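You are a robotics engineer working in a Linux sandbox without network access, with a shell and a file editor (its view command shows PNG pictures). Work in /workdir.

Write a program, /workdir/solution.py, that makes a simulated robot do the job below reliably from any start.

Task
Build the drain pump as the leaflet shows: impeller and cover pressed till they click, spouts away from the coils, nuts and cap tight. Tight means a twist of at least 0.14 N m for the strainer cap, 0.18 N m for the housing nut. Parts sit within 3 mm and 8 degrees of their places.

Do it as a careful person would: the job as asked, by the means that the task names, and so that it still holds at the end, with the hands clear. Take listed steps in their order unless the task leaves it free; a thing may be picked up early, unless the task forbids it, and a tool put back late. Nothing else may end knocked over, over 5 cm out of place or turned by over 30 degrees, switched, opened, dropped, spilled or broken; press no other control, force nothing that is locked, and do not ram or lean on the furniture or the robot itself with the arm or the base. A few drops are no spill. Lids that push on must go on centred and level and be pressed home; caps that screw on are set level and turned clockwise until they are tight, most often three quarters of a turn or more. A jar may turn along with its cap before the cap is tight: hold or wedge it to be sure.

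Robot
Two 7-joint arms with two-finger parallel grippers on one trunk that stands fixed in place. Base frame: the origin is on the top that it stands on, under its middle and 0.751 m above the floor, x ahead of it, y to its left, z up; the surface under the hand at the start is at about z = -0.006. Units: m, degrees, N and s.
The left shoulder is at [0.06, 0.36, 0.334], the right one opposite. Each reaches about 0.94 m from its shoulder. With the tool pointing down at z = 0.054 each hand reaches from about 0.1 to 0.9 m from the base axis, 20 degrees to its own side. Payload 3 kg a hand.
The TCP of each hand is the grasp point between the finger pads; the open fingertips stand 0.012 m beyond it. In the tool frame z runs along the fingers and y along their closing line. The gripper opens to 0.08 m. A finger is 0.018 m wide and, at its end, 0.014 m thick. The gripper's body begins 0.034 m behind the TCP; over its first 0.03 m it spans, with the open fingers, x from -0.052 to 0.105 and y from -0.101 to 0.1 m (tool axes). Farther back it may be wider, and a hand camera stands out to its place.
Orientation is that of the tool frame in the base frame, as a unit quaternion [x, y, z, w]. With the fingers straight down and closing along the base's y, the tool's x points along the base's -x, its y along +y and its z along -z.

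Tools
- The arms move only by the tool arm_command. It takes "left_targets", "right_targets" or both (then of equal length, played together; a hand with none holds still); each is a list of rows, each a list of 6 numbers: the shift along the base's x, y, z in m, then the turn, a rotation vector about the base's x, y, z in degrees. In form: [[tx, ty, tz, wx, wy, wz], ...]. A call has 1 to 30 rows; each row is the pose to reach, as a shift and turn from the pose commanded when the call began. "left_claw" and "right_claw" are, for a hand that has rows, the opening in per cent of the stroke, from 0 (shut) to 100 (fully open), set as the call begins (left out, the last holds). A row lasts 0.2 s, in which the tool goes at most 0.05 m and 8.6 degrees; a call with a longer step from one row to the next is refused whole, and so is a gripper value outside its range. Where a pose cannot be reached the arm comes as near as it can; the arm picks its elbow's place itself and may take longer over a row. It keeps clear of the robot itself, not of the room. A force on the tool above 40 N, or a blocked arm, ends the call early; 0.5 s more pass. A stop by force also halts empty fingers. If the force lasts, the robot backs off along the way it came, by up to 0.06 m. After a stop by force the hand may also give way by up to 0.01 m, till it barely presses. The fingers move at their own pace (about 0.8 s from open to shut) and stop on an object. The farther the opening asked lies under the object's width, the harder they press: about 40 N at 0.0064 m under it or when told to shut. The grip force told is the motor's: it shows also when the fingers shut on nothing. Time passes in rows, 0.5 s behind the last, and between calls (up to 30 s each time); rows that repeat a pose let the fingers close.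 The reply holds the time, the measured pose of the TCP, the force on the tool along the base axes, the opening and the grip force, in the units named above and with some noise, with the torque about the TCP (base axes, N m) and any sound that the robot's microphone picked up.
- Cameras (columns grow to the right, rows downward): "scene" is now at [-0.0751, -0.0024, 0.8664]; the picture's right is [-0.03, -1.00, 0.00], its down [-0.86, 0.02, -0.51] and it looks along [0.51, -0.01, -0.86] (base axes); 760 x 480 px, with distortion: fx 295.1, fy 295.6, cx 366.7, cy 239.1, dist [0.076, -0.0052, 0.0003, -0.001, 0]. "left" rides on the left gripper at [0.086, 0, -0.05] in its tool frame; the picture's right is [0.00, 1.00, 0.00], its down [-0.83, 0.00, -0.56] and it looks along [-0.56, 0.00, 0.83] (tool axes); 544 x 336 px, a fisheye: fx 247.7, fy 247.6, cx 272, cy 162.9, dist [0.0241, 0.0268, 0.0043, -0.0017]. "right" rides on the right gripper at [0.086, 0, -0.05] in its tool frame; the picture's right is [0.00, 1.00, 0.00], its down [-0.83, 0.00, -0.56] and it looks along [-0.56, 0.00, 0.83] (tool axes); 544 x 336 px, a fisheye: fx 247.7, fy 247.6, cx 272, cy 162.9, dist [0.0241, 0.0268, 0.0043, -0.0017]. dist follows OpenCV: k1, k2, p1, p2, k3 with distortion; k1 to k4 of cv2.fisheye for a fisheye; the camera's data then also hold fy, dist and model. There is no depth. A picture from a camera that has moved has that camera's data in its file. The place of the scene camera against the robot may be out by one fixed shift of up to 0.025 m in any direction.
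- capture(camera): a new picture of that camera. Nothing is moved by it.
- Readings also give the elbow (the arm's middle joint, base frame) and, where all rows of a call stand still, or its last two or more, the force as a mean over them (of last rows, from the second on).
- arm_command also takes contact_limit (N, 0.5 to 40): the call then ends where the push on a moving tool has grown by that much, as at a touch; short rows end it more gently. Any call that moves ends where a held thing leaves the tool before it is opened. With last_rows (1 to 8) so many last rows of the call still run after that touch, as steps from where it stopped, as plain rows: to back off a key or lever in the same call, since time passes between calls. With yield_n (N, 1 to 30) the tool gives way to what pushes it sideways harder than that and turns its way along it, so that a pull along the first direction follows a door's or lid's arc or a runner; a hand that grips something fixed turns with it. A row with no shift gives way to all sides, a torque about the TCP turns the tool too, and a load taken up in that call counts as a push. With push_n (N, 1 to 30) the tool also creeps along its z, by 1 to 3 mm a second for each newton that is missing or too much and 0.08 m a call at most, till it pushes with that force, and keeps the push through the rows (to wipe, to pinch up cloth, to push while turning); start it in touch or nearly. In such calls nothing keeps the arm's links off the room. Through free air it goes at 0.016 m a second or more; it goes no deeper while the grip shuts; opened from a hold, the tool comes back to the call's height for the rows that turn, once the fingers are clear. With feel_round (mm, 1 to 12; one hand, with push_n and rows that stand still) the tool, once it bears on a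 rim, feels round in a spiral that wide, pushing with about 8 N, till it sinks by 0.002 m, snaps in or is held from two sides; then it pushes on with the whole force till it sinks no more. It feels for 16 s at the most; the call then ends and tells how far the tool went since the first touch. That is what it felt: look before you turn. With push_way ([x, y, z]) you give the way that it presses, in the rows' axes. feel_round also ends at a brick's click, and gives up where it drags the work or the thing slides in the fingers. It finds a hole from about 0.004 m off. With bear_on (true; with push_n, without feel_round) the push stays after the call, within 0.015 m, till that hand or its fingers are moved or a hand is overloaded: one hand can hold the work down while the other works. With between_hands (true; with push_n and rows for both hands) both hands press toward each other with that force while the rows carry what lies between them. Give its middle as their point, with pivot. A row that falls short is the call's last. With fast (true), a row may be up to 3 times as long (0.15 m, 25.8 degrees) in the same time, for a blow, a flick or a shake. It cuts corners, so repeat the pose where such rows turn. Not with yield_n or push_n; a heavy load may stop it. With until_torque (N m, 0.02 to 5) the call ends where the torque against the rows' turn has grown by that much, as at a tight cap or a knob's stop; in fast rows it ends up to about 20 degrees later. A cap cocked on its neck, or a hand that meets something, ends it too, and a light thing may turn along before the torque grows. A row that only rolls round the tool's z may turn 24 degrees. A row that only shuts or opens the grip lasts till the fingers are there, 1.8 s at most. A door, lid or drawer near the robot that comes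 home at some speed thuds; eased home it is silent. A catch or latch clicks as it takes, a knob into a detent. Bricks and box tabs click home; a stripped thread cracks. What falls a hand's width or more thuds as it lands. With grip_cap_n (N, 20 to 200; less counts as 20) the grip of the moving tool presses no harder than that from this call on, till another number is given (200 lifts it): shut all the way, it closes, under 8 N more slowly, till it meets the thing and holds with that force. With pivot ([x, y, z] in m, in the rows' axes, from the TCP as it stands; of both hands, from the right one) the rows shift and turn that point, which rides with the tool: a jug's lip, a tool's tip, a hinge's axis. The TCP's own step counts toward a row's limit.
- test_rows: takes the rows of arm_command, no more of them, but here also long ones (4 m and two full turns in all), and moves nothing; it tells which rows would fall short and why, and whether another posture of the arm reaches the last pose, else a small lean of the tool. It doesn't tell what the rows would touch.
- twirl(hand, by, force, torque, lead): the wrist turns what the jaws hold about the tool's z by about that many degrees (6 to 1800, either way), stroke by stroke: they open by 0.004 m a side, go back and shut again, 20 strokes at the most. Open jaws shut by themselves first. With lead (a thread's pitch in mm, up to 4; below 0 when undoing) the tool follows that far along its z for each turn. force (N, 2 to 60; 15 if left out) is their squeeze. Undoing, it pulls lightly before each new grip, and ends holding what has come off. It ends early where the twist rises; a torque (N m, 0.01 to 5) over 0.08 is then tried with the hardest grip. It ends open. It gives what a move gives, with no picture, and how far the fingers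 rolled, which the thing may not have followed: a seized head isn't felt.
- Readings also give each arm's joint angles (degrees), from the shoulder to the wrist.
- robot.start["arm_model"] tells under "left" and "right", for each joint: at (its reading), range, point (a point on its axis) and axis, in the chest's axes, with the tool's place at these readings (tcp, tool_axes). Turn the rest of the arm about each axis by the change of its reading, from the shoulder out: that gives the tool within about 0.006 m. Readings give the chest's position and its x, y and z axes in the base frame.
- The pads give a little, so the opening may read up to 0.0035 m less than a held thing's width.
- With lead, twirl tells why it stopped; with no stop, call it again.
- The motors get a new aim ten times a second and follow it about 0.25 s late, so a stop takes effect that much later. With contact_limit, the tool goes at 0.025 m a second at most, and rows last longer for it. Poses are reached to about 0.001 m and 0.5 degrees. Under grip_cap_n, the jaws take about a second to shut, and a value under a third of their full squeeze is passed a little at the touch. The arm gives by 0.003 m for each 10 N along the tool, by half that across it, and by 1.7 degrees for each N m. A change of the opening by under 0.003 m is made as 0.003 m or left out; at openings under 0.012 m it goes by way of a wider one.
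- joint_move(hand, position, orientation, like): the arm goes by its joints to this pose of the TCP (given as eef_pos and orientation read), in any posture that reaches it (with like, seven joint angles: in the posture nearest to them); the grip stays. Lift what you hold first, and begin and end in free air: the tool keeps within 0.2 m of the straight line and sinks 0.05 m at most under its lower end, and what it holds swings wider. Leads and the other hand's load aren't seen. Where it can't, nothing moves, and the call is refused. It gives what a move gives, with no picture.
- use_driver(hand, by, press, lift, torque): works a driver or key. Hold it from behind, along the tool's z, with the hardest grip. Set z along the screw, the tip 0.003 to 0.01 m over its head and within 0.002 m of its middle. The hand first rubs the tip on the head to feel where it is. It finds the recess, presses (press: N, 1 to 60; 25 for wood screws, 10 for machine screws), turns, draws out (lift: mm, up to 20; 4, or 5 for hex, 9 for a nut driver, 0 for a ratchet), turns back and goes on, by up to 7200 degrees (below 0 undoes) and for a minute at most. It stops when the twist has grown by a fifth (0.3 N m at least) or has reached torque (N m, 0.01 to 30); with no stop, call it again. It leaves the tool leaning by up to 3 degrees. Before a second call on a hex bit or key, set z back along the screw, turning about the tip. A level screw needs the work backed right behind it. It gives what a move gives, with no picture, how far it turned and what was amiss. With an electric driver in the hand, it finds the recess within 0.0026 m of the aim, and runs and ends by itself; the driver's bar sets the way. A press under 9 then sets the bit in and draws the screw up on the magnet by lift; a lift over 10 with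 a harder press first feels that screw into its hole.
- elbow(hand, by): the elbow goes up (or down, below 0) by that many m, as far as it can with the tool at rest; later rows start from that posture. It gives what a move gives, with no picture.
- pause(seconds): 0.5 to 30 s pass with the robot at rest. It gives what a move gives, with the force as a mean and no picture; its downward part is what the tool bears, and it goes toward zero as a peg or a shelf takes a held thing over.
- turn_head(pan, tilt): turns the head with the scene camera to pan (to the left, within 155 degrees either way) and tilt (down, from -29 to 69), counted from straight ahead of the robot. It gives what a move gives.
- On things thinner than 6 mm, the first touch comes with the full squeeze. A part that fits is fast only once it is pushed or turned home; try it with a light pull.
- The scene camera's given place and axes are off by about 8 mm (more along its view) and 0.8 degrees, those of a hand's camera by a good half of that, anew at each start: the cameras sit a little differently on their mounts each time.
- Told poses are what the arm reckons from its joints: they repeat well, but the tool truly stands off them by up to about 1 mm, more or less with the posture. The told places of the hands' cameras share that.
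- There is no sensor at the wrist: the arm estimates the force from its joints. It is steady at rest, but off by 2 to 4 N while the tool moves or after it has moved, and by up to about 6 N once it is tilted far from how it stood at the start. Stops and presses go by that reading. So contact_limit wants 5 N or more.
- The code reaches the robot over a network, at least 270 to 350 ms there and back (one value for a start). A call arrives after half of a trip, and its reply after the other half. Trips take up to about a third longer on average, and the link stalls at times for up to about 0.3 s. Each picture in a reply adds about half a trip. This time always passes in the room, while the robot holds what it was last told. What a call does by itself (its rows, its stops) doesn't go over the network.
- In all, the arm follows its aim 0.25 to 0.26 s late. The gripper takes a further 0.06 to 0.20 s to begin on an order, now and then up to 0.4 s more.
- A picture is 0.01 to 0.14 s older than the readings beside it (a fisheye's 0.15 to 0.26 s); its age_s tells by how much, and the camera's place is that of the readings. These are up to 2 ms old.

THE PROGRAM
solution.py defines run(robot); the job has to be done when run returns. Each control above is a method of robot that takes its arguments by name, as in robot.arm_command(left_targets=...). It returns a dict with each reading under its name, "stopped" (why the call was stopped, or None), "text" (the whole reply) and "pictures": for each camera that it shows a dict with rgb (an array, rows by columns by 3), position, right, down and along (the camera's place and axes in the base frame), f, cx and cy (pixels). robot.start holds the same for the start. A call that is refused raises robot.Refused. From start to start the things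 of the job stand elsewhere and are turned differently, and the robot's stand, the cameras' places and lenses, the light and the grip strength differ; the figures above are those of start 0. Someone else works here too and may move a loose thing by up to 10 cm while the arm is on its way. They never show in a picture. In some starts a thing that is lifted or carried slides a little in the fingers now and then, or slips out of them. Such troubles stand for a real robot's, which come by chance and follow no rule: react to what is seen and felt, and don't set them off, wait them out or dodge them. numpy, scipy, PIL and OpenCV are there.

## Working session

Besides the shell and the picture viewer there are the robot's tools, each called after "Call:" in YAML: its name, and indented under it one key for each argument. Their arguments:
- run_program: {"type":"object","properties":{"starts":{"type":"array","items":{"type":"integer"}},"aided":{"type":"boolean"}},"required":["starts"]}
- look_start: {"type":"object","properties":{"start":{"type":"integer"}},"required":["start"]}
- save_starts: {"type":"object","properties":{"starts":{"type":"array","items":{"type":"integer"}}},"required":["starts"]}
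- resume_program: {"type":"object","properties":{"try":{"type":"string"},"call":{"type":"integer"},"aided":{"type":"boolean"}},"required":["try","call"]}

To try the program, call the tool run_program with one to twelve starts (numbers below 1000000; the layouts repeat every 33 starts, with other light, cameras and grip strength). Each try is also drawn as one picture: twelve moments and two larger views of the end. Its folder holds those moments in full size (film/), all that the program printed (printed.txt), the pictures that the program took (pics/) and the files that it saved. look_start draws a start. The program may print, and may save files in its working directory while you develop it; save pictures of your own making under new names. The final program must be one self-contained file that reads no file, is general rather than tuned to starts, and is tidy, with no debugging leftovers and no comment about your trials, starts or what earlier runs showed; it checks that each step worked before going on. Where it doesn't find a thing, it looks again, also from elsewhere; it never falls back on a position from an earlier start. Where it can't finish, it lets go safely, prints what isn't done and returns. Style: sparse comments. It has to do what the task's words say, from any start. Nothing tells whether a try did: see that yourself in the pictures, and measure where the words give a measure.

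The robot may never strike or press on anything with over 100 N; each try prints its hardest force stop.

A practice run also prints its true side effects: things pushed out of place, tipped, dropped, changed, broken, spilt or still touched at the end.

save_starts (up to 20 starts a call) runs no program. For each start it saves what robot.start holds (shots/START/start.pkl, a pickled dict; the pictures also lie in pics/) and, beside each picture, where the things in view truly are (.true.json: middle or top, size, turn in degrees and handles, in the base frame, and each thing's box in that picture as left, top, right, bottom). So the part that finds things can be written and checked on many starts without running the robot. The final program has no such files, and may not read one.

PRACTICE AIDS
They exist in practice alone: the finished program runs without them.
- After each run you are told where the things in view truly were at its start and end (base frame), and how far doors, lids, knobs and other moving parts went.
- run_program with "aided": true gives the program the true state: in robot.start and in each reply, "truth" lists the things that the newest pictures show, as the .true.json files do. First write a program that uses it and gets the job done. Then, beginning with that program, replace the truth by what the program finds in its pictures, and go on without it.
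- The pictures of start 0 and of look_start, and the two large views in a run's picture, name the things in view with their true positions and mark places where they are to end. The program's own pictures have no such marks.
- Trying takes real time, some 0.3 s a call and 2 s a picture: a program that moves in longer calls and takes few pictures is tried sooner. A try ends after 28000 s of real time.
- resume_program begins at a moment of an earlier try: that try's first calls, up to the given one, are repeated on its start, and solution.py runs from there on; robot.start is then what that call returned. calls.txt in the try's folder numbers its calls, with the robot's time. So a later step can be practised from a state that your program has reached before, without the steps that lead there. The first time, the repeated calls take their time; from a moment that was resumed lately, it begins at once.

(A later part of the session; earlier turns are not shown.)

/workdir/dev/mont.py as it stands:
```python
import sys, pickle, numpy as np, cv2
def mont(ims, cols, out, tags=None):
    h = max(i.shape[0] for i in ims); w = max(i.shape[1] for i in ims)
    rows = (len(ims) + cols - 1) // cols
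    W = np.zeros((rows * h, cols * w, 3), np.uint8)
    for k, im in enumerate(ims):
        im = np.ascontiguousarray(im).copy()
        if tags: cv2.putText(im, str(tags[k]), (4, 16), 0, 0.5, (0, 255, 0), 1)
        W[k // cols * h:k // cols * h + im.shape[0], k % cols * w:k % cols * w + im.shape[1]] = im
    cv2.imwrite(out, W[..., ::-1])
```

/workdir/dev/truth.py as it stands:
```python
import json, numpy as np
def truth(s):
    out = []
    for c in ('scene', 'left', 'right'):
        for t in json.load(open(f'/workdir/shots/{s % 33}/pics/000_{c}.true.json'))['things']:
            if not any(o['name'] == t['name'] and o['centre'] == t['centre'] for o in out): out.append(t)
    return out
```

```bash
cd /workdir && ls -la . src dev runs v | head -120 && cat src/a_geom.py src/b_kin.py
```

```text
.:
total 48
drwxr-xr-x  9 agent agent  4096 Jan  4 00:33 .
drwxr-xr-x 22 root  root   4096 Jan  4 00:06 ..
drwxr-xr-x  2 agent agent  4096 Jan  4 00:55 dev
drwxr-xr-x  2 agent agent  4096 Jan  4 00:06 pics
drwxr-xr-x  5 agent agent  4096 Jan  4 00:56 runs
drwxr-xr-x 35 agent agent  4096 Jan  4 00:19 shots
-rw-r--r--  1 agent agent 12200 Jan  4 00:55 solution.py
drwxr-xr-x  2 agent agent  4096 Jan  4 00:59 src
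drwxr-xr-x  3 agent agent  4096 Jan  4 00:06 start0
drwxr-xr-x  2 agent agent  4096 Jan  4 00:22 v

dev:
total 48
drwxr-xr-x 2 agent agent 4096 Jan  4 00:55 .
drwxr-xr-x 9 agent agent 4096 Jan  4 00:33 ..
-rw-r--r-- 1 agent agent 1806 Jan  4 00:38 ba.py
-rw-r--r-- 1 agent agent 2846 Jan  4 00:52 dims.py
-rw-r--r-- 1 agent agent  907 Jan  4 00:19 e1.py
-rw-r--r-- 1 agent agent 2294 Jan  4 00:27 e2.py
-rw-r--r-- 1 agent agent 2842 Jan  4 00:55 e3.py
-rw-r--r-- 1 agent agent 2497 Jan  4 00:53 load.py
-rw-r--r-- 1 agent agent  530 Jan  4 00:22 mont.py
-rw-r--r-- 1 agent agent  457 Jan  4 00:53 mount31.pkl
-rw-r--r-- 1 agent agent  309 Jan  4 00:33 truth.py
-rw-r--r-- 1 agent agent 2578 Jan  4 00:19 xlib.py

runs:
total 20
drwxr-xr-x 5 agent agent 4096 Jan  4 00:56 .
drwxr-xr-x 9 agent agent 4096 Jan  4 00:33 ..
drwxr-xr-x 4 agent agent 4096 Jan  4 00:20 003_start0
drwxr-xr-x 4 agent agent 4096 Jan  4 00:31 004_start31
drwxr-xr-x 4 agent agent 4096 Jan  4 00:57 005_start17

src:
total 52
drwxr-xr-x 2 agent agent 4096 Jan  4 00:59 .
drwxr-xr-x 9 agent agent 4096 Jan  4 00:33 ..
-rw-r--r-- 1 agent agent 2084 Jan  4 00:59 a_geom.py
-rw-r--r-- 1 agent agent 4736 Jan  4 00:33 b_kin.py
-rw-r--r-- 1 agent agent 7365 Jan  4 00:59 c_shapes.py
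-rw-r--r-- 1 agent agent 3506 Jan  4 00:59 d_models.py
-rw-r--r-- 1 agent agent 6956 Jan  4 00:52 e_vision.py
-rw-r--r-- 1 agent agent 9384 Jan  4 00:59 g_arm.py

v:
total 4204
drwxr-xr-x 2 agent agent    4096 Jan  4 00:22 .
drwxr-xr-x 9 agent agent    4096 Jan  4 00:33 ..
-rw-r--r-- 1 agent agent 1404828 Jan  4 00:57 a.png
-rw-r--r-- 1 agent agent  404540 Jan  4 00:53 b.png
-rw-r--r-- 1 agent agent 2483492 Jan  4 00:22 c.png
"""Builds the drain pump of the leaflet: rotor, bearing, impeller, seal, housing, nuts, strainer, cap, cover.

Poses are 4 x 4 matrices in the base frame. Lengths are in metres unless marked MM, angles in degrees.
"""
import functools
import itertools

import cv2
import numpy as np
from scipy import ndimage
from scipy.spatial.distance import cdist
from scipy.spatial.transform import Rotation

MM = 0.001
X, Y, Z = np.eye(3)


# ---------------------------------------------------------------- geometry

def norm(v):
    return np.linalg.norm(v, axis=-1)


def unit(v):
    v = np.asarray(v, float)
    return v / (norm(v)[..., None] + 1e-12)


def shift(x=0.0, y=0.0, z=0.0):
    pose = np.eye(4)
    pose[:3, 3] = x, y, z
    return pose


def turn(axis, degrees=1.0):
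    pose = np.eye(4)
    pose[:3, :3] = cv2.Rodrigues(np.radians(np.asarray(axis, float) * degrees))[0]
    return pose


def inverse(pose):
    back = np.eye(4)
    back[:3, :3] = pose[:3, :3].T
    back[:3, 3] = -pose[:3, 3] @ pose[:3, :3]
    return back


def apply(pose, points):
    return np.asarray(points) @ pose[:3, :3].T + pose[:3, 3]


def placed(pose, position):
    pose = pose.copy()
    pose[:3, 3] = position
    return pose


def difference(a, b):
    """Shift and rotation vector, in base axes, that take pose a to pose b."""
    return np.r_[b[:3, 3] - a[:3, 3], Rotation.from_matrix(b[:3, :3] @ a[:3, :3].T).as_rotvec(degrees=True)]


def stepped(pose, step):
    return placed(turn(step[3:]) @ pose, pose[:3, 3] + step[:3])


def angle(a, b):
    return float(np.degrees(np.arccos(np.clip(unit(a) @ unit(b), -1, 1))))


def swing(a, b):
    """The shortest turn from direction a to direction b."""
    axis = np.cross(a, b)
    if norm(axis) < 1e-9:
        axis = np.cross(a, X if abs(a[0]) < 0.9 else Y)
    return turn(unit(axis), angle(a, b))


def heading(v):
    return float(np.degrees(np.arctan2(v[1], v[0])))


def tilt(pose):
    return angle(pose[:3, 2], Z)


def wrap(degrees, period=360.0):
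    return (degrees + period / 2) % period - period / 2


HAND_DOWN = turn(Y, 180)


# ---------------------------------------------------------------- kinematics

UPPER_ARM, FOREARM, ELBOW_OFFSET, WRIST_OFFSET, HAND_LENGTH = 0.316, 0.384, 0.0825, 0.088, 0.207
LINKS = [(0, 0, 0), (0, 0, -90), (0, UPPER_ARM, 90), (ELBOW_OFFSET, 0, 90), (-ELBOW_OFFSET, FOREARM, -90),
         (0, 0, 90), (WRIST_OFFSET, 0, 90)]
LINK_POSES = [turn(X, twist) @ shift(along, 0, up) for along, up, twist in LINKS]


def dot(a, b):
    return (a * b).sum(-1)


class Chain:
    """Forward and inverse kinematics of one arm, for many postures at once."""

    def __init__(self, start, side):
        model = start["arm_model"][side]
        self.shoulder = np.add(model["point"][0], start["chest position"])
        self.low, self.high = np.array(model["range"]).T
        mirror = np.sign(model["axis"][0][2])
        self.signs = np.array([mirror, 1, mirror, -1, mirror, -1, mirror])
        self.zeros = np.array([0, 0, 0, 0, 0, 180.0, 180.0])

    def frames(self, postures):
        """Frames of the seven links and of the tool."""
        q = np.radians(np.atleast_2d(postures) * self.signs + self.zeros)
        joint = np.tile(np.eye(4), (len(q), 1, 1))
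        pose, frames = shift(*self.shoulder), []
        for i, link in enumerate(LINK_POSES):
            joint[:, 0, 0] = joint[:, 1, 1] = np.cos(q[:, i])
            joint[:, 1, 0] = np.sin(q[:, i])
            joint[:, 0, 1] = -joint[:, 1, 0]
            pose = pose @ link @ joint
            frames.append(pose)
        return np.stack(frames + [pose @ shift(z=HAND_LENGTH)], axis=1)

    def tool(self, posture):
        return self.frames(posture)[0, 7]

    def slack(self, postures):
        return np.minimum(postures - self.low, self.high - postures)

    def postures(self, pose):
        """Postures within the joint ranges that reach a tool pose, one per last joint angle and branch."""
        last = np.arange(self.low[6] + 2, self.high[6] - 2, 3.0) * self.signs[6] + self.zeros[6]
        q7, wrist, lean = (g.ravel() for g in np.meshgrid(np.radians(last), [1, -1], [1, -1]))
        z7 = pose[:3, 2]
        x6 = np.outer(np.cos(q7), pose[:3, 0]) - np.outer(np.sin(q7), pose[:3, 1])
        reach = pose[:3, 3] - HAND_LENGTH * z7 - WRIST_OFFSET * x6 - self.shoulder
        upper, fore = np.hypot(UPPER_ARM, ELBOW_OFFSET), np.hypot(FOREARM, ELBOW_OFFSET)
        kink = np.arctan(ELBOW_OFFSET / UPPER_ARM) + np.arctan(ELBOW_OFFSET / FOREARM)
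        with np.errstate(invalid="ignore"):
            bend = np.pi + kink - np.arccos((upper ** 2 + fore ** 2 - dot(reach, reach)) / (2 * upper * fore))
            cos, sin = np.cos(bend), np.sin(bend)
            along = FOREARM + UPPER_ARM * cos + ELBOW_OFFSET * sin
            across = ELBOW_OFFSET * (cos - 1) - UPPER_ARM * sin
            a, b = dot(reach, x6), -reach @ z7
            q6 = np.arctan2(a, b) + wrist * np.arccos(along / np.hypot(a, b))
        z5 = np.sin(q6)[:, None] * x6 - np.outer(np.cos(q6), z7)
        x5 = np.cos(q6)[:, None] * x6 + np.outer(np.sin(q6), z7)
        x4 = (reach - along[:, None] * z5) / across[:, None]
        z3 = cos[:, None] * z5 - sin[:, None] * x4
        x3 = sin[:, None] * z5 + cos[:, None] * x4
        q1 = np.arctan2(lean * z3[:, 1], lean * z3[:, 0])
        q2 = lean * np.arccos(np.clip(z3[:, 2], -1, 1))
        z2 = np.stack([-np.sin(q1), np.cos(q1), 0 * q1], axis=1)
        q3 = np.arctan2(dot(x3, z2), dot(x3, np.cross(z2, z3)))
        q5 = np.arctan2(dot(x5, np.cross(z5, x4)), dot(x5, x4))
        q = (np.degrees(np.stack([q1, q2, q3, -bend, q5, q6, q7], axis=1)) - self.zeros) * self.signs
        q = q[np.isfinite(q).all(1)]
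        middle = (self.low + self.high) / 2
        q = middle + wrap(q - middle)
        return q[self.slack(q).min(1) > 1.5]

    def follow(self, posture, poses):
        """Postures that track a row of poses with the least joint motion, or None."""
        q, track = np.array(posture, float), []
        for pose in poses:
            for _ in range(12):
                frames = self.frames(q)[0]
                error = difference(frames[7], pose)
                if norm(error[:3]) < 0.1 * MM and norm(error[3:]) < 0.05:
                    break
                axes = frames[:7, :3, 2]
                jacobian = np.c_[np.cross(axes, frames[7, :3, 3] - frames[:7, :3, 3]), axes].T
                eased = np.clip(self.slack(q) / 12, 0.05, 1)[:, None] * jacobian.T
                error[3:] = np.radians(error[3:])
                q = q + np.clip(np.degrees(eased @ np.linalg.solve(jacobian @ eased + 1e-5 * np.eye(6), error)), -8, 8)
            else:
                return None
            if self.slack(q).min() < 1:
                return None
            track.append(q)
        return np.array(track)
```

```bash
cd /workdir && cat src/c_shapes.py src/d_models.py
```

```text
# ---------------------------------------------------------------- shapes

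EDGE_STEP = 2 * MM


class Box:
    """A block between two corners, in mm, with rounded edges."""

    def __init__(self, low, high, bevel=0.0, pose=np.eye(4), seen=True):
        low, high = np.minimum(low, high) * MM, np.maximum(low, high) * MM
        self.half, self.bevel, self.seen = (high - low) / 2, bevel * MM, seen
        self.pose = pose @ shift(*(low + high) / 2)

    def distance(self, points):
        out = np.abs(apply(inverse(self.pose), points)) - self.half + self.bevel
        return norm(np.maximum(out, 0)) + np.minimum(out.max(-1), 0) - self.bevel

    def creases(self):
        """Rows of point, tangent and the normals of the two faces that meet there."""
        half, axes = self.half - self.bevel, np.eye(3)
        for i, s, t in itertools.product(range(3), (-1, 1), (-1, 1)):
            count = max(2, int(2 * half[i] / EDGE_STEP))
            one, two = s * axes[i - 1], t * axes[i - 2]
            points = np.outer((np.arange(count) + 0.5) / count * 2 - 1, axes[i]) * half + (one + two) * half
            yield np.stack(np.broadcast_arrays(points, axes[i], one, two), axis=1)

    def flanks(self, eye):
        return np.zeros((0, 3, 3))


class Drum:
    """A cylinder or tube about z, in mm, with rounded edges."""

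    def __init__(self, radius, low, high, bore=0.0, bevel=0.0, pose=np.eye(4), seen=True):
        self.radius, self.bore, self.bevel, self.seen = radius * MM, bore * MM, bevel * MM, seen
        self.half = np.array([radius, radius, (high - low) / 2]) * MM
        self.pose = pose @ shift(z=(low + high) / 2 * MM)

    def distance(self, points):
        p = apply(inverse(self.pose), points)
        r = np.hypot(p[..., 0], p[..., 1])
        side = (np.maximum(r - self.radius, self.bore - r) if self.bore else r - self.radius) + self.bevel
        end = np.abs(p[..., 2]) - self.half[2] + self.bevel
        return np.hypot(np.maximum(side, 0), np.maximum(end, 0)) + np.minimum(np.maximum(side, end), 0) - self.bevel

    def creases(self):
        for (radius, out), up in itertools.product(((self.radius, 1), (self.bore, -1)), (-1, 1)):
            if radius:
                a = np.linspace(0, 2 * np.pi, max(16, int(2 * np.pi * radius / EDGE_STEP)), endpoint=False)
                radial = np.c_[np.cos(a), np.sin(a), 0 * a]
                points = radial * (radius - out * self.bevel) + up * (self.half[2] - self.bevel) * Z
                yield np.stack(np.broadcast_arrays(points, np.cross(Z, radial), out * radial, up * Z), axis=1)

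    def flanks(self, eye):
        """Rows of point, tangent and normal along the two lines where the wall turns away from the eye."""
        eye = apply(inverse(self.pose), eye)
        if norm(eye[:2]) < 1.2 * self.radius:
            return np.zeros((0, 3, 3))
        a = np.arctan2(eye[1], eye[0]) + np.arccos(self.radius / norm(eye[:2])) * np.array([-1, 1])
        count = max(1, int(2 * self.half[2] / EDGE_STEP))
        rows = np.zeros((count, 2, 3, 3))
        rows[:, :, 2, 0], rows[:, :, 2, 1], rows[:, :, 1, 2] = np.cos(a), np.sin(a), 1
        rows[:, :, 0] = rows[:, :, 2] * self.radius
        rows[:, :, 0, 2] = ((np.arange(count)[:, None] + 0.5) / count * 2 - 1) * (self.half[2] - self.bevel)
        return carried(self.pose, rows.reshape(-1, 3, 3))


def carried(pose, rows):
    rows = rows @ pose[:3, :3].T
    rows[:, 0] += pose[:3, 3]
    return rows


class Shape:
    """A union of solids that knows its distance field and the edges it shows to an eye."""

    def __init__(self, *solids):
        self.solids = solids
        corners = np.array(list(itertools.product((-1, 1), repeat=3)))
        corners = np.concatenate([apply(s.pose, corners * s.half) for s in solids])
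        self.low, self.high = corners.min(0), corners.max(0)
        self.middle, self.reach = (self.low + self.high) / 2, norm(self.high - self.low) / 2

    def creases(self):
        rows = [(carried(s.pose, r), s) for s in self.solids if s.seen for r in s.creases()]
        bevels = np.concatenate([np.full(len(r), s.bevel) for r, s in rows])[:, None]
        rows = np.concatenate([r for r, _ in rows])
        corner = rows[:, 0] + bevels * (rows[:, 2] + rows[:, 3])
        filled = sum(self.distance(corner + 0.7 * MM * (s * rows[:, 2] + t * rows[:, 3])) < 0
                     for s, t in ((1, 1), (1, -1), (-1, 1)))
        real = (filled == 0) | (filled == 2)
        return rows[real], bevels[real]

    def points(self):
        rows = [(carried(s.pose, r), s.bevel) for s in self.solids for r in s.creases()]
        rows = [(np.r_[r[::4], r[-1:]], bevel) for r, bevel in rows]
        return np.concatenate([r[:, 0] + 0.7 * bevel * (r[:, 2] + r[:, 3]) for r, bevel in rows])

    def skin(self, step):
        """Points all over the surface, about a step apart."""
        axes = [np.arange(low - step / 4, high + step, step) for low, high in zip(self.low, self.high)]
        grid = np.stack(np.meshgrid(*axes), axis=-1).reshape(-1, 3)
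        grid = grid[np.abs(self.distance(grid)) <= step / 2]
        gaps = self.distance(grid)
        outward = unit(np.stack([self.distance(grid + 1e-6 * axis) - gaps for axis in (X, Y, Z)], axis=1))
        points = np.r_[self.points, grid - gaps[:, None] * outward]
        return points[self.distance(points) > -0.5 * MM]

    def distance(self, points):
        return np.min([s.distance(points) for s in self.solids], axis=0)

    def hides(self, points, eye):
        """Which of the points this shape hides from the eye."""
        way, length = unit(eye - points), norm(eye - points)
        with np.errstate(divide="ignore", invalid="ignore"):
            ends = np.stack([(self.low - points) / way, (self.high - points) / way])
        gone = np.maximum(np.nanmax(ends.min(0), axis=1), MM)
        leave = np.minimum(np.nanmin(ends.max(0), axis=1), length)
        hidden, live = np.zeros(len(points), bool), np.flatnonzero(gone < leave)
        probes = np.arange(6) * 1.5 * MM
        while len(live):
            gaps = self.distance(points[live, None] + (gone[live, None] + probes)[..., None] * way[live, None])
            hidden[live] = gaps.min(1) < -0.15 * MM
            gone[live] += probes[-1] + np.maximum(gaps[:, -1], 1.5 * MM)
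            live = live[~hidden[live] & (gone[live] < leave[live])]
        return hidden

    def edges(self, eye):
        """Visible edge points with their tangents, outward normals and whether they lie on an outline."""
        rows, bevels = self.creases
        facing = dot(rows[:, 2:], unit(eye - rows[:, :1]))
        front = facing.max(1) > 0
        rows, bevels, facing = rows[front], bevels[front], facing[front]
        outline = facing.min(1) <= 0
        mix = np.where(outline[:, None], np.abs(facing[:, ::-1]), 1.0)
        normals = unit((rows[:, 2:] * mix[..., None]).sum(1))
        rows = np.stack([rows[:, 0] + bevels * normals, rows[:, 1], normals], axis=1)
        distinct = outline | (facing.min(1) > 0.15)
        flanks = np.concatenate([s.flanks(eye) for s in self.solids if s.seen])
        rows, outline = np.r_[rows[distinct], flanks], np.r_[outline[distinct], np.ones(len(flanks), bool)]
        shown = ~self.hides(rows[:, 0], eye)
        return rows[shown], outline[shown]


def both_sides(make):
    return [make(s) for s in (-1, 1)]


STUD = 62.0
TERMINAL = -61.0
MOTOR = Shape(
    Box((-80, -75, 0), (80, 50, 6), 1.2),
    Drum(34, 54, 60, bore=17, bevel=1),
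    Drum(20.1, 59, 63, bore=17, bevel=0.7),
    Drum(18, 6, 59.5, bore=10.7),
    Box((-16, -72, 6), (16, -50, 44), 0.8),
    Box((-9, TERMINAL - 5, 44), (9, TERMINAL + 5, 54), 1.2),
    Box((-33, -62, 6), (33, -50, 34), seen=False),
    *both_sides(lambda s: Box((25 * s, -13, 54), (74 * s, 13, 60), 1.2)),
    *both_sides(lambda s: Drum(3, 60, 80, bevel=1, pose=shift(s * STUD * MM))),
    *both_sides(lambda s: Drum(6, 6, 54, pose=shift(s * STUD * MM))),
    *both_sides(lambda s: Box((7 * s, -55, 6), (41.5 * s, -25, 39.5), 3)),
    *both_sides(lambda s: Box((17 * s, -25, 6), (32 * s, 20, 35), 0.5)))
ROTOR = Shape(Drum(10, 0, 36, bevel=1), Drum(6, 36, 54, bevel=0.5), Drum(3, 54, 66, bevel=1))
BEARING = Shape(Drum(16, 0, 12, bore=6.8, bevel=1))
IMPELLER = Shape(Drum(20, 0, 2, bevel=0.5), Drum(7, 2, 18, bevel=0.7),
                 *[Box((-19.2, -1, 2), (19.2, 1, 13), pose=turn(Z, a)) for a in (30, 90, 150)])
SEAL = Shape(Drum(26, 0, 9, bore=21.3, bevel=1))
STRAINER = Shape(Drum(18.4, 0, 30, bore=15.8, bevel=1), Drum(17, 0, 2, seen=False), Drum(6, 2, 50, bevel=0.5))
CAP = Shape(Drum(28.3, 0, 29, bevel=1))
NUT = Shape(Drum(12.6, 6, 21, bore=3.5, bevel=1.2), Drum(5.6, 6, 22, bore=3.3), Drum(7, 0, 6, bore=3.3))
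COVER = Shape(Box((-13, -9, 0), (13, 9, 18), 0.3))
HOUSING = Shape(
    Drum(30, 0, 36, bevel=1),
    Drum(24, 36, 78, bore=19, bevel=0.5),
    Drum(10.4, 22, 57, bore=7, bevel=1, pose=shift(z=53 * MM) @ turn(X, -90)),
    Drum(9, 22, 63, bore=6, bevel=1, pose=shift(9.7 * MM, 0, 22 * MM) @ turn(Z, -12) @ turn(X, -90)),
    *both_sides(lambda s: Box((25 * s, -12, 0), (58 * s, 12, 6), 0.5)),
    *both_sides(lambda s: Box((66 * s, -12, 0), (74 * s, 12, 6), 0.5)),
    *[Box((56 * s, 4 * t, 0), (68 * s, 12 * t, 6), 0.5) for s in (-1, 1) for t in (-1, 1)],
    *both_sides(lambda s: Drum(8, 0, 6, bore=3.6, pose=shift(s * STUD * MM))))
BOARD_HEIGHT = 8 * MM
ROTOR_BOARD = Shape(Box((-120, -95, 0), (120, 95, 8), 0.8), Drum(15.6, 8, 20, bore=11, pose=shift(0.07, -0.05)))
HOUSING_BOARD = Shape(Box((-120, -100, 0), (120, 100, 8), 0.8))
LEAFLET = Shape(Box((-1, -210, 0), (2, 210, 300), pose=shift(-0.0955) @ turn(Y, 28)),
                Box((40, -210, 0), (97, 210, 200), seen=False))
MAST = Shape(Drum(50, -10, 90), Box((-25, -25, 0), (25, 25, 800)), Box((-160, -70, 760), (30, 70, 950)))
ARM_FOOT = Shape(Drum(75, -10, 50), Drum(62, 0, 300), Box((-155, -95, -10), (10, 95, 40)),
                 Box((-140, -65, 0), (0, 65, 110)))
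HAND = Shape(Box((-19.5, -101, -66), (19.5, 101, -34), 4),
             Box((-25, -100, -105), (25, 100, -56), 8),
             Box((-52, -18, -88), (-19, 18, -49)),
             Box((-14, -22, -14), (14, 22, 14), pose=shift(0.099, 0, -0.069) @ turn(Y, -34)),
             Box((20, -8, -100), (85, 8, -72)),
             Box((-25, -95, -150), (25, 95, -100), 15))


@functools.lru_cache(maxsize=None)
def fingers(gap_mm):
    g = gap_mm / 2
    return Shape(*both_sides(lambda s: Box((-8.8, s * g, -5.7), (8.8, s * (g + 8.5), 11.5))),
                 *both_sides(lambda s: Box((-8.7, s * (g + 9.3), -8), (8.7, s * (g + 15), 11.5), seen=False)),
                 *both_sides(lambda s: Box((-9, s * (g + 12), -16), (9, s * (g + 21), -8), seen=False)),
                 *both_sides(lambda s: Box((-10, s * (g + 17), -36), (10, s * (g + 27), -15), seen=False)))
```

```bash
cd /workdir && cat src/e_vision.py src/g_arm.py dev/load.py
```

```text
# ---------------------------------------------------------------- pictures

PIXEL_ORIGIN = 0.0


def camera_pose(picture):
    pose = shift(*picture["position"])
    pose[:3, :3] = Rotation.from_matrix(np.c_[picture["right"], picture["down"], picture["along"]]).as_matrix()
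    return pose


def sample(image, pixels):
    flat = np.asarray(pixels, np.float32).reshape(-1, pixels.shape[-2], 2)
    values = cv2.remap(image, flat, None, cv2.INTER_LINEAR, borderMode=cv2.BORDER_REPLICATE)
    return values.reshape(pixels.shape[:-1] + image.shape[2:])


class Camera:
    """A hand's fisheye: its lens, its place on the hand as told, and its place as measured."""

    def __init__(self, picture, told):
        self.focal = np.array([picture["f"], picture["fy"]])
        self.centre = np.array([picture["cx"], picture["cy"]]) + PIXEL_ORIGIN
        self.dist = np.r_[picture["dist"][::-1], 1.0]
        self.size = np.array(picture["rgb"].shape[1::-1])
        self.told = self.mount = told

    def pixels(self, points):
        r = np.hypot(points[..., 0], points[..., 1]) + 1e-12
        theta = np.arctan2(r, points[..., 2])
        return (theta * np.polyval(self.dist, theta ** 2) / r)[..., None] * points[..., :2] * self.focal + self.centre

    def rays(self, pixels):
        flat = (np.asarray(pixels, float) - self.centre) / self.focal
        theta = r = norm(flat) + 1e-12
        for _ in range(8):
            theta = r / np.polyval(self.dist, theta ** 2)
        return np.concatenate([flat * (np.sin(theta) / r)[..., None], np.cos(theta)[..., None]], axis=-1)

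    def covers(self, pixels):
        inside = (pixels > 4).all(-1) & (pixels < self.size - (5, 45)).all(-1)
        return inside & (norm(pixels - self.centre) < 1.08 * self.focal[0])


class View:
    """One picture of a hand camera."""

    def __init__(self, camera, picture, gap):
        self.camera, self.gap = camera, gap
        self.told = camera_pose(picture)
        self.image = cv2.GaussianBlur(picture["rgb"].astype(np.float32), (0, 0), 0.6)

    @property
    def tool(self):
        return self.told @ inverse(self.camera.told)

    @property
    def pose(self):
        return self.tool @ self.camera.mount

    def pixels(self, points):
        return self.camera.pixels(apply(inverse(self.pose), points))

    def on_level(self, pixels, height):
        pose = self.pose
        rays = self.camera.rays(pixels) @ pose[:3, :3].T
        return pose[:3, 3] + rays * ((height - pose[2, 3]) / np.minimum(rays[..., 2:], -1e-3))


class Sight:
    """The edges that a shape should show in a view, and where the picture has them."""

    def __init__(self, view, shape, pose, others=()):
        self.view = view
        eye = view.pose[:3, 3]
        rows, outline = shape.edges(apply(inverse(pose), eye))
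        points = apply(pose, rows[:, 0])
        shown = view.camera.covers(view.pixels(points))
        self.expected = len(rows)
        for other, place in others:
            shown &= ~other.hides(apply(inverse(place), points), apply(inverse(place), eye))
        self.rows, self.outline = rows[shown], outline[shown]

    def project(self, pose):
        rows = carried(inverse(self.view.pose) @ pose, self.rows)
        rows[:, 1:] = rows[:, :1] + 0.1 * MM * rows[:, 1:]
        at, ahead, out = self.view.camera.pixels(rows).transpose(1, 0, 2)
        across = unit(ahead - at)[:, ::-1] * (1, -1)
        return at, across * np.where(dot(across, out - at) < 0, -1, 1)[:, None]

    def measure(self, pose, spread):
        """Finds the nearest clear edge across each model edge, within about twice the spread in pixels."""
        at, self.across = self.project(pose)
        if not len(at):
            self.found, self.offset, self.weight = at, np.zeros(0), np.zeros(0)
            return
        steps = np.arange(-int(4 * spread) - 3, int(4 * spread) + 4) * 0.5
        line = at[:, None] + steps[:, None] * self.across[:, None]
        along = (self.across[:, ::-1] * (1, -1))[:, None]
        profile = sum(sample(self.view.image, line + k * along) for k in (-1, 0, 1)) / 3
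        slope = norm((profile[:, 2:] - profile[:, :-2]) @ CONTRAST)
        slope /= edge_level(profile.mean((1, 2)))[:, None]
        before, middle, after = slope[:, :-2], slope[:, 1:-1], slope[:, 2:]
        peaks = (middle >= before) & (middle > after)
        merit = peaks * middle / (1 + 0.15 * middle) * np.exp(-0.5 * (steps[2:-2] / spread) ** 2)
        best = np.arange(len(at)), merit.argmax(1)
        bend = np.maximum(2 * middle - before - after, 1e-6)[best]
        self.offset = steps[2:-2][best[1]] + np.clip(0.25 * (after - before)[best] / bend, -0.25, 0.25)
        self.weight = peaks[best] * middle[best] ** 2 / (1 + middle[best] ** 2)
        self.found = at + self.offset[:, None] * self.across

    def misfit(self, pose):
        return dot(self.view.pixels(apply(pose, self.rows[:, 0])) - self.found, self.across)

    def support(self):
        return self.weight * np.exp(-0.5 * (self.offset / 0.8) ** 2)


CONTRAST = np.array([[0.33, 1.0, 0.4], [0.34, -1.0, 0.4], [0.33, 0.0, -0.8]], np.float32)
POSE_UNITS = np.array([MM, MM, MM, 1, 1, 1])


def edge_level(brightness):
    """The slope, in grey levels per pixel, from which on an edge counts."""
    return 1.2 + 0.02 * brightness


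def adjust(scenery, doubt, spreads):
    """Fits parameters to the edges in the pictures.

    scenery maps the parameters to a list of (view, shape, pose, occluders); doubt is how far each may be off.
    Returns the parameters, the sights and the parameters' covariance.
    """
    doubt = np.asarray(doubt, float)
    x = np.zeros(len(doubt))
    for k, spread in enumerate(spreads):
        items = scenery(x)
        if k % 3 == 0:
            sights = [Sight(*item) for item in items]
        for sight, item in zip(sights, items):
            sight.measure(item[2], spread)

        def misfit(values):
            return np.concatenate([sight.misfit(item[2]) for sight, item in zip(sights, scenery(values))])

        errors = misfit(x)
        slopes = np.stack([(misfit(x + 0.01 * e) - errors) / 0.01 for e in np.eye(len(x))], axis=1)
        clarity, step = np.concatenate([s.weight * np.where(s.outline, 1, 0.4) for s in sights]), 0 * x
        for _ in range(4):
            weights = clarity / (1 + ((errors + slopes @ step) / (0.6 * spread)) ** 2) ** 2
            normal = slopes.T @ (weights[:, None] * slopes) + np.diag(doubt ** -2)
            step = -np.linalg.solve(normal, slopes.T @ (weights * errors) + x / doubt ** 2)
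        x = x + step
    for sight, item in zip(sights, scenery(x)):
        sight.measure(item[2], 1.0)
    return x, sights, np.linalg.inv(normal)


def support(sights):
    """The share of the expected edges that the pictures show."""
    weights = np.concatenate([np.where(s.outline, 1, 0.4) for s in sights])
    return float(np.concatenate([s.support() for s in sights]) @ weights / (weights.sum() + 5))


# ---------------------------------------------------------------- moving an arm

class Trouble(Exception):
    """A step did not go as planned and may be tried anew."""


def capsule(link, start, end, radius):
    count = int(norm(np.subtract(end, start)) / 35) + 2
    return [(link, *p * MM, radius * MM) for p in np.linspace(start, end, count)]


BALLS = np.array(
    capsule(1, (0, 0, -65), (0, 0, 65), 62) + capsule(2, (0, 0, -240), (0, 0, -70), 62)
    + capsule(3, (0, 0, -55), (0, 0, 55), 58) + capsule(4, (0, 0, -320), (0, 0, -210), 58)
    + capsule(4, (0, 60, -180), (0, 85, 0), 42) + capsule(5, (0, 0, -60), (0, 0, 10), 52)
    + capsule(5, (30, 0, 0), (50, 0, 0), 50) + capsule(6, (0, 0, -42), (0, 0, 80), 45))
BALL_LINKS = BALLS[:, 0].astype(int)
HAND_SKIN = HAND.skin(16 * MM)
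TRAVEL_ROOM = 12 * MM
FULL_OPENING = 0.08


@functools.lru_cache(maxsize=None)
def finger_skin(gap_mm):
    return fingers(gap_mm).skin(9 * MM)


def shape_gap(shape, pose, points, radii):
    """For each set of balls, its least distance to a shape; distances over 4 cm are not worked out."""
    least = np.full(len(points), 0.04)
    hull = np.stack([points.min(1), points.max(1)])
    centre = apply(pose, shape.middle)
    near = np.flatnonzero(norm(np.clip(centre, *hull) - centre) < shape.reach + radii.max() + 0.04)
    local = apply(inverse(pose), points[near])
    rows, columns = np.nonzero(norm(np.clip(local, shape.low, shape.high) - local) < radii + 0.04)
    if len(rows):
        np.minimum.at(least, near[rows], shape.distance(local[rows, columns]) - radii[columns])
    return least


class Arm:
    """One arm: its readings, its room among the known things, and its moves."""

    def __init__(self, cell, side):
        self.cell, self.side = cell, side
        start = cell.robot.start
        self.chain = Chain(start, side)
        picture = start["pictures"][side]
        self.camera = Camera(picture, inverse(self.pose) @ camera_pose(picture))
        self.load = None

    def reading(self, name):
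        return np.array(self.cell.readings[f"{self.side}_{name}"], float)

    @property
    def pose(self):
        pose = shift(*self.reading("eef_pos"))
        pose[:3, :3] = Rotation.from_quat(self.reading("orientation")).as_matrix()
        return pose

    @property
    def posture(self):
        return self.reading("joint angles")

    @property
    def gap(self):
        return float(self.reading("finger_gap"))

    @property
    def other(self):
        return next(arm for arm in self.cell.arms if arm is not self)

    def balls(self, frames):
        links = frames[:, BALL_LINKS]
        return np.einsum("nbij,bj->nbi", links[..., :3, :3], BALLS[:, 1:4]) + links[..., :3, 3]

    def hand_room(self, poses, gap, load=None, ignore=()):
        """Room round the hand, and a load of (shape, pose in the hand), at each tool pose."""
        poses = np.reshape(poses, (-1, 4, 4))
        points = np.r_[HAND_SKIN, finger_skin(round(gap / MM))]
        if load:
            points = np.r_[points, apply(load[1], load[0].points)]
        radii = np.where(np.arange(len(points)) < len(HAND_SKIN), 1.5 * MM, 0)
        return self.cell.room(points @ poses[:, :3, :3].transpose(0, 2, 1) + poses[:, None, :3, 3], radii, ignore)

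    def link_room(self, postures):
        """Room between the arm and the things, the other arm and itself, beyond what each needs."""
        frames = self.chain.frames(postures)
        balls, radii = self.balls(frames), BALLS[:, 4]
        hand = HAND_SKIN[::5] @ frames[:, 7, :3, :3].transpose(0, 2, 1) + frames[:, 7, None, :3, 3]
        whole, whole_radii = np.concatenate([balls, hand], axis=1), np.r_[radii, np.zeros(hand.shape[1])]
        outer = np.r_[BALL_LINKS >= 4, np.ones(hand.shape[1], bool)]
        wrist, upper = np.r_[BALL_LINKS >= 5, np.ones(hand.shape[1], bool)], BALL_LINKS <= 2
        others = self.other.balls(self.other.chain.frames(self.other.posture))[0]
        others = np.r_[others, apply(self.other.pose, [[0, 0, -0.06]])]
        rooms = [self.cell.room(balls, radii + 0.012),
                 shape_gap(MAST, np.eye(4), whole, whole_radii + 0.02),
                 (cdist(whole.reshape(-1, 3), others).reshape(len(whole), -1, len(others))
                  - whole_radii[:, None] - np.r_[radii, 0.12]).min((1, 2)) - 0.03,
                 (norm(whole[:, wrist, None] - balls[:, None, upper])
                  - whole_radii[wrist, None] - radii[upper]).min((1, 2)) - 0.015]
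        rooms += [shape_gap(ARM_FOOT, shift(*arm.chain.shoulder[:2]), whole[:, outer], whole_radii[outer] + 0.015)
                  for arm in self.cell.arms]
        return np.min(rooms, axis=0)

    def strain(self, postures):
        """How awkward postures are: near a joint's end, twisted, or with the wrist or elbow stretched out."""
        q = np.atleast_2d(postures)
        return ((4 / self.chain.slack(q)).sum(1) + 0.4 * (q[:, 2] / 90) ** 2 + 0.6 * (q[:, 4] / 90) ** 2
                + (np.maximum(20 - q[:, 5], 0) / 12) ** 2 + (np.maximum(55 - q[:, 3], 0) / 15) ** 2)

    def reach(self, pose, near=None):
        """The best free posture for a tool pose and its cost, or (None, inf)."""
        postures = self.chain.postures(pose)
        near = self.posture if near is None else near
        costs = self.strain(postures) + np.abs(postures - near) @ [1, 1, 1, 1, 1, 1, 0.5] / 400
        order = [i for i in np.argsort(costs) if costs[i] < 9]
        for batch in (order[:2], order[2:60:3]):
            if batch:
                free = np.flatnonzero(self.link_room(postures[batch]) > 0)
                if len(free):
                    return postures[batch[free[0]]], costs[batch[free[0]]]
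        return None, np.inf

    def passable(self, a, b, need):
        line = np.linspace(a, b, int(np.abs(b - a) @ [0.5, 0.5, 0.5, 0.4, 0.25, 0.25, 0.12]) + 3)
        for part in (line[2:-1:5], line[1:-1]):
            if len(part) and (self.link_room(part).min() < -4 * MM
                              or self.hand_room(self.chain.frames(part)[:, 7], self.gap, self.load).min() < need):
                return False
        return True

    def route(self, goal):
        """Postures between which the joints can move evenly without touching anything."""
        start = self.posture
        ends = self.chain.frames([start, goal])[:, 7]
        need = min(TRAVEL_ROOM, 0.7 * self.hand_room(ends, self.gap, self.load).min() - MM)
        if self.passable(start, goal, need):
            return [goal]
        random = np.random.default_rng(0)
        trees = [[[start]], [[goal]]]
        for k in range(160):
            tree, target = trees[k % 2], trees[1 - k % 2]
            branch = tree[random.integers(len(tree))] if k > 12 else tree[0]
            blend = branch[-1] + (target[0][0] - branch[-1]) * random.uniform(0, 0.5)
            bearing = heading(self.chain.tool(blend)[:3, 3] - self.chain.shoulder) * self.chain.signs[0]
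            raised = np.array([np.clip(bearing, -90, 55), -25, 0, 135, 0, 70, blend[6]])
            via = blend + (raised - blend) * min(1, 0.15 + 0.05 * k) * random.uniform(0.6, 1)
            via = np.clip(via + random.normal(0, min(k / 4, 18), 7), self.chain.low + 4, self.chain.high - 4)
            if self.passable(branch[-1], via, need):
                tree.append(branch + [via])
                for rest in target[:1] + target[1:][-3:]:
                    if self.passable(via, rest[-1], need):
                        path = tree[-1] + rest[::-1]
                        return (path[::-1] if k % 2 else path)[1:]
        raise Trouble("no free way for the arm")

    def travel(self, goal):
        for posture in self.route(goal):
            self.swing_to(posture)

    def swing_to(self, posture, splits=3):
        start, pose = self.posture, self.chain.tool(posture)
        if np.abs(posture - start).max() < 0.3:
            return
        try:
            reply = self.cell.call("joint_move", hand=self.side, position=pose[:3, 3].tolist(), like=posture.tolist(),
                                   orientation=Rotation.from_matrix(pose[:3, :3]).as_quat().tolist())
        except Trouble:
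            if not splits:
                raise
            self.swing_to((start + posture) / 2, splits - 1)
            self.swing_to(posture, splits - 1)
            return
        if reply["stopped"] or norm(difference(self.pose, pose)[:3]) > 5 * MM:
            raise Trouble(f"the arm did not arrive: {reply['stopped']}")

    def rows(self, steps, gap=None, **options):
        if gap is not None:
            options[f"{self.side}_claw"] = float(np.clip(100 * gap / FULL_OPENING, 0, 100))
        options[f"{self.side}_targets"] = np.round(steps, 6).tolist()
        return self.cell.call("arm_command", **options)

    def glide(self, goal, stride=0.02, rest=0, **options):
        """Moves the tool straight to a pose, a stride to a row."""
        step = difference(self.pose, goal)
        count = int(np.clip(np.ceil(max(norm(step[:3]) / stride, norm(step[3:]) / 7)), 1, 30 - rest))
        return self.rows([step * min(1, (k + 1) / count) for k in range(count + rest)], **options)

    def grip(self, gap, **options):
        return self.rows(np.zeros((1, 6)), gap, **options)

    def look(self):
        picture = self.cell.call("capture", camera=self.side)["pictures"][self.side]
        return View(self.camera, picture, self.gap)


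import glob, pickle, sys, time
sys.path.insert(0, '/workdir/dev')
for _f in sorted(glob.glob('/workdir/src/*.py')): exec(compile(open(_f).read(), _f, 'exec'))
from mont import mont
from truth import truth
np.set_printoptions(precision=4, suppress=True, linewidth=170)
def quat_pose(st, h):
    T = np.eye(4); T[:3, :3] = Rotation.from_quat(st[h + '_orientation']).as_matrix(); T[:3, 3] = st[h + '_eef_pos']; return T
def cam_pose(p):
    T = np.eye(4); T[:3, :3] = Rotation.from_matrix(np.c_[p['right'], p['down'], p['along']]).as_matrix(); T[:3, 3] = p['position']; return T
def told_mount(h):
    return placed(turn([-26.84, -26.79, 87.0] if h == 'left' else [-26.78, -26.80, 87.02]), np.array([85.7, -0.4, -51.85] if h == 'left' else [85.65, 1.05, -51.8]) * MM)
def views31():
    S = pickle.load(open('/workdir/runs/004_start31/shots.pkl', 'rb'))
    cams = {h: Camera(S[0], told_mount(h)) for h in ('left', 'right')}
    for h, x in (('left', [9.10,-1.71,-5.08,-0.305,-0.412,-0.186]), ('right', [-2.13,3.95,6.2,-0.105,-0.11,-0.347])):
        cams[h].mount = stepped(cams[h].told, np.array(x) * [MM, MM, MM, 1, 1, 1])
    return S, cams, [View(cams[s['cam']], s, s['state'][s['cam'] + '_finger_gap']) for s in S]
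def ortho(v, pose, xr, yr, z, s=4, grid=10, gam=.6):
    gx, gy = np.meshgrid(np.arange(xr[0] * s, xr[1] * s) / s, np.arange(yr[1] * s, yr[0] * s, -1) / s)
    P = apply(pose, np.stack([gx, gy, 0 * gx + z], -1) * MM)
    im = (255 * (sample(v.image, v.pixels(P)) / 255) ** gam).astype(np.uint8)
    for x in range(-200, 200, grid):
        for y in range(-200, 200, grid):
            cv2.circle(im, (int((x - xr[0]) * s), int((yr[1] - y) * s)), 1 + (x % 50 == 0 and y % 50 == 0), (0, 255, 0) if x and y else (255, 0, 0), -1)
    return im
def overlay(v, items, size=400, pad=1.25, gam=.7, dots=True):
    sh, T = items[0]
    c = v.pixels(apply(T, sh.middle)); r = abs(v.pixels(apply(T, sh.points)) - c).max() * pad + 2; k = size / 2 / r
    M = np.array([[k, 0, size / 2 - k * c[0]], [0, k, size / 2 - k * c[1]]])
    im = (255 * (np.clip(cv2.warpAffine(v.image, M, (size, size), flags=cv2.INTER_CUBIC), 0, 255) / 255) ** gam).astype(np.uint8)
    for sh, T in items if dots else []:
        rows, ol = sh.edges(apply(inverse(T), v.pose[:3, 3]))
        for p, o in zip((v.pixels(apply(T, rows[:, 0])) - c) * k + size / 2, ol):
            cv2.circle(im, tuple(np.round(p * 4).astype(int)), 4, (0, 255, 0) if o else (255, 0, 255), -1, cv2.LINE_AA, 2)
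    return im[::-1, ::-1]
```

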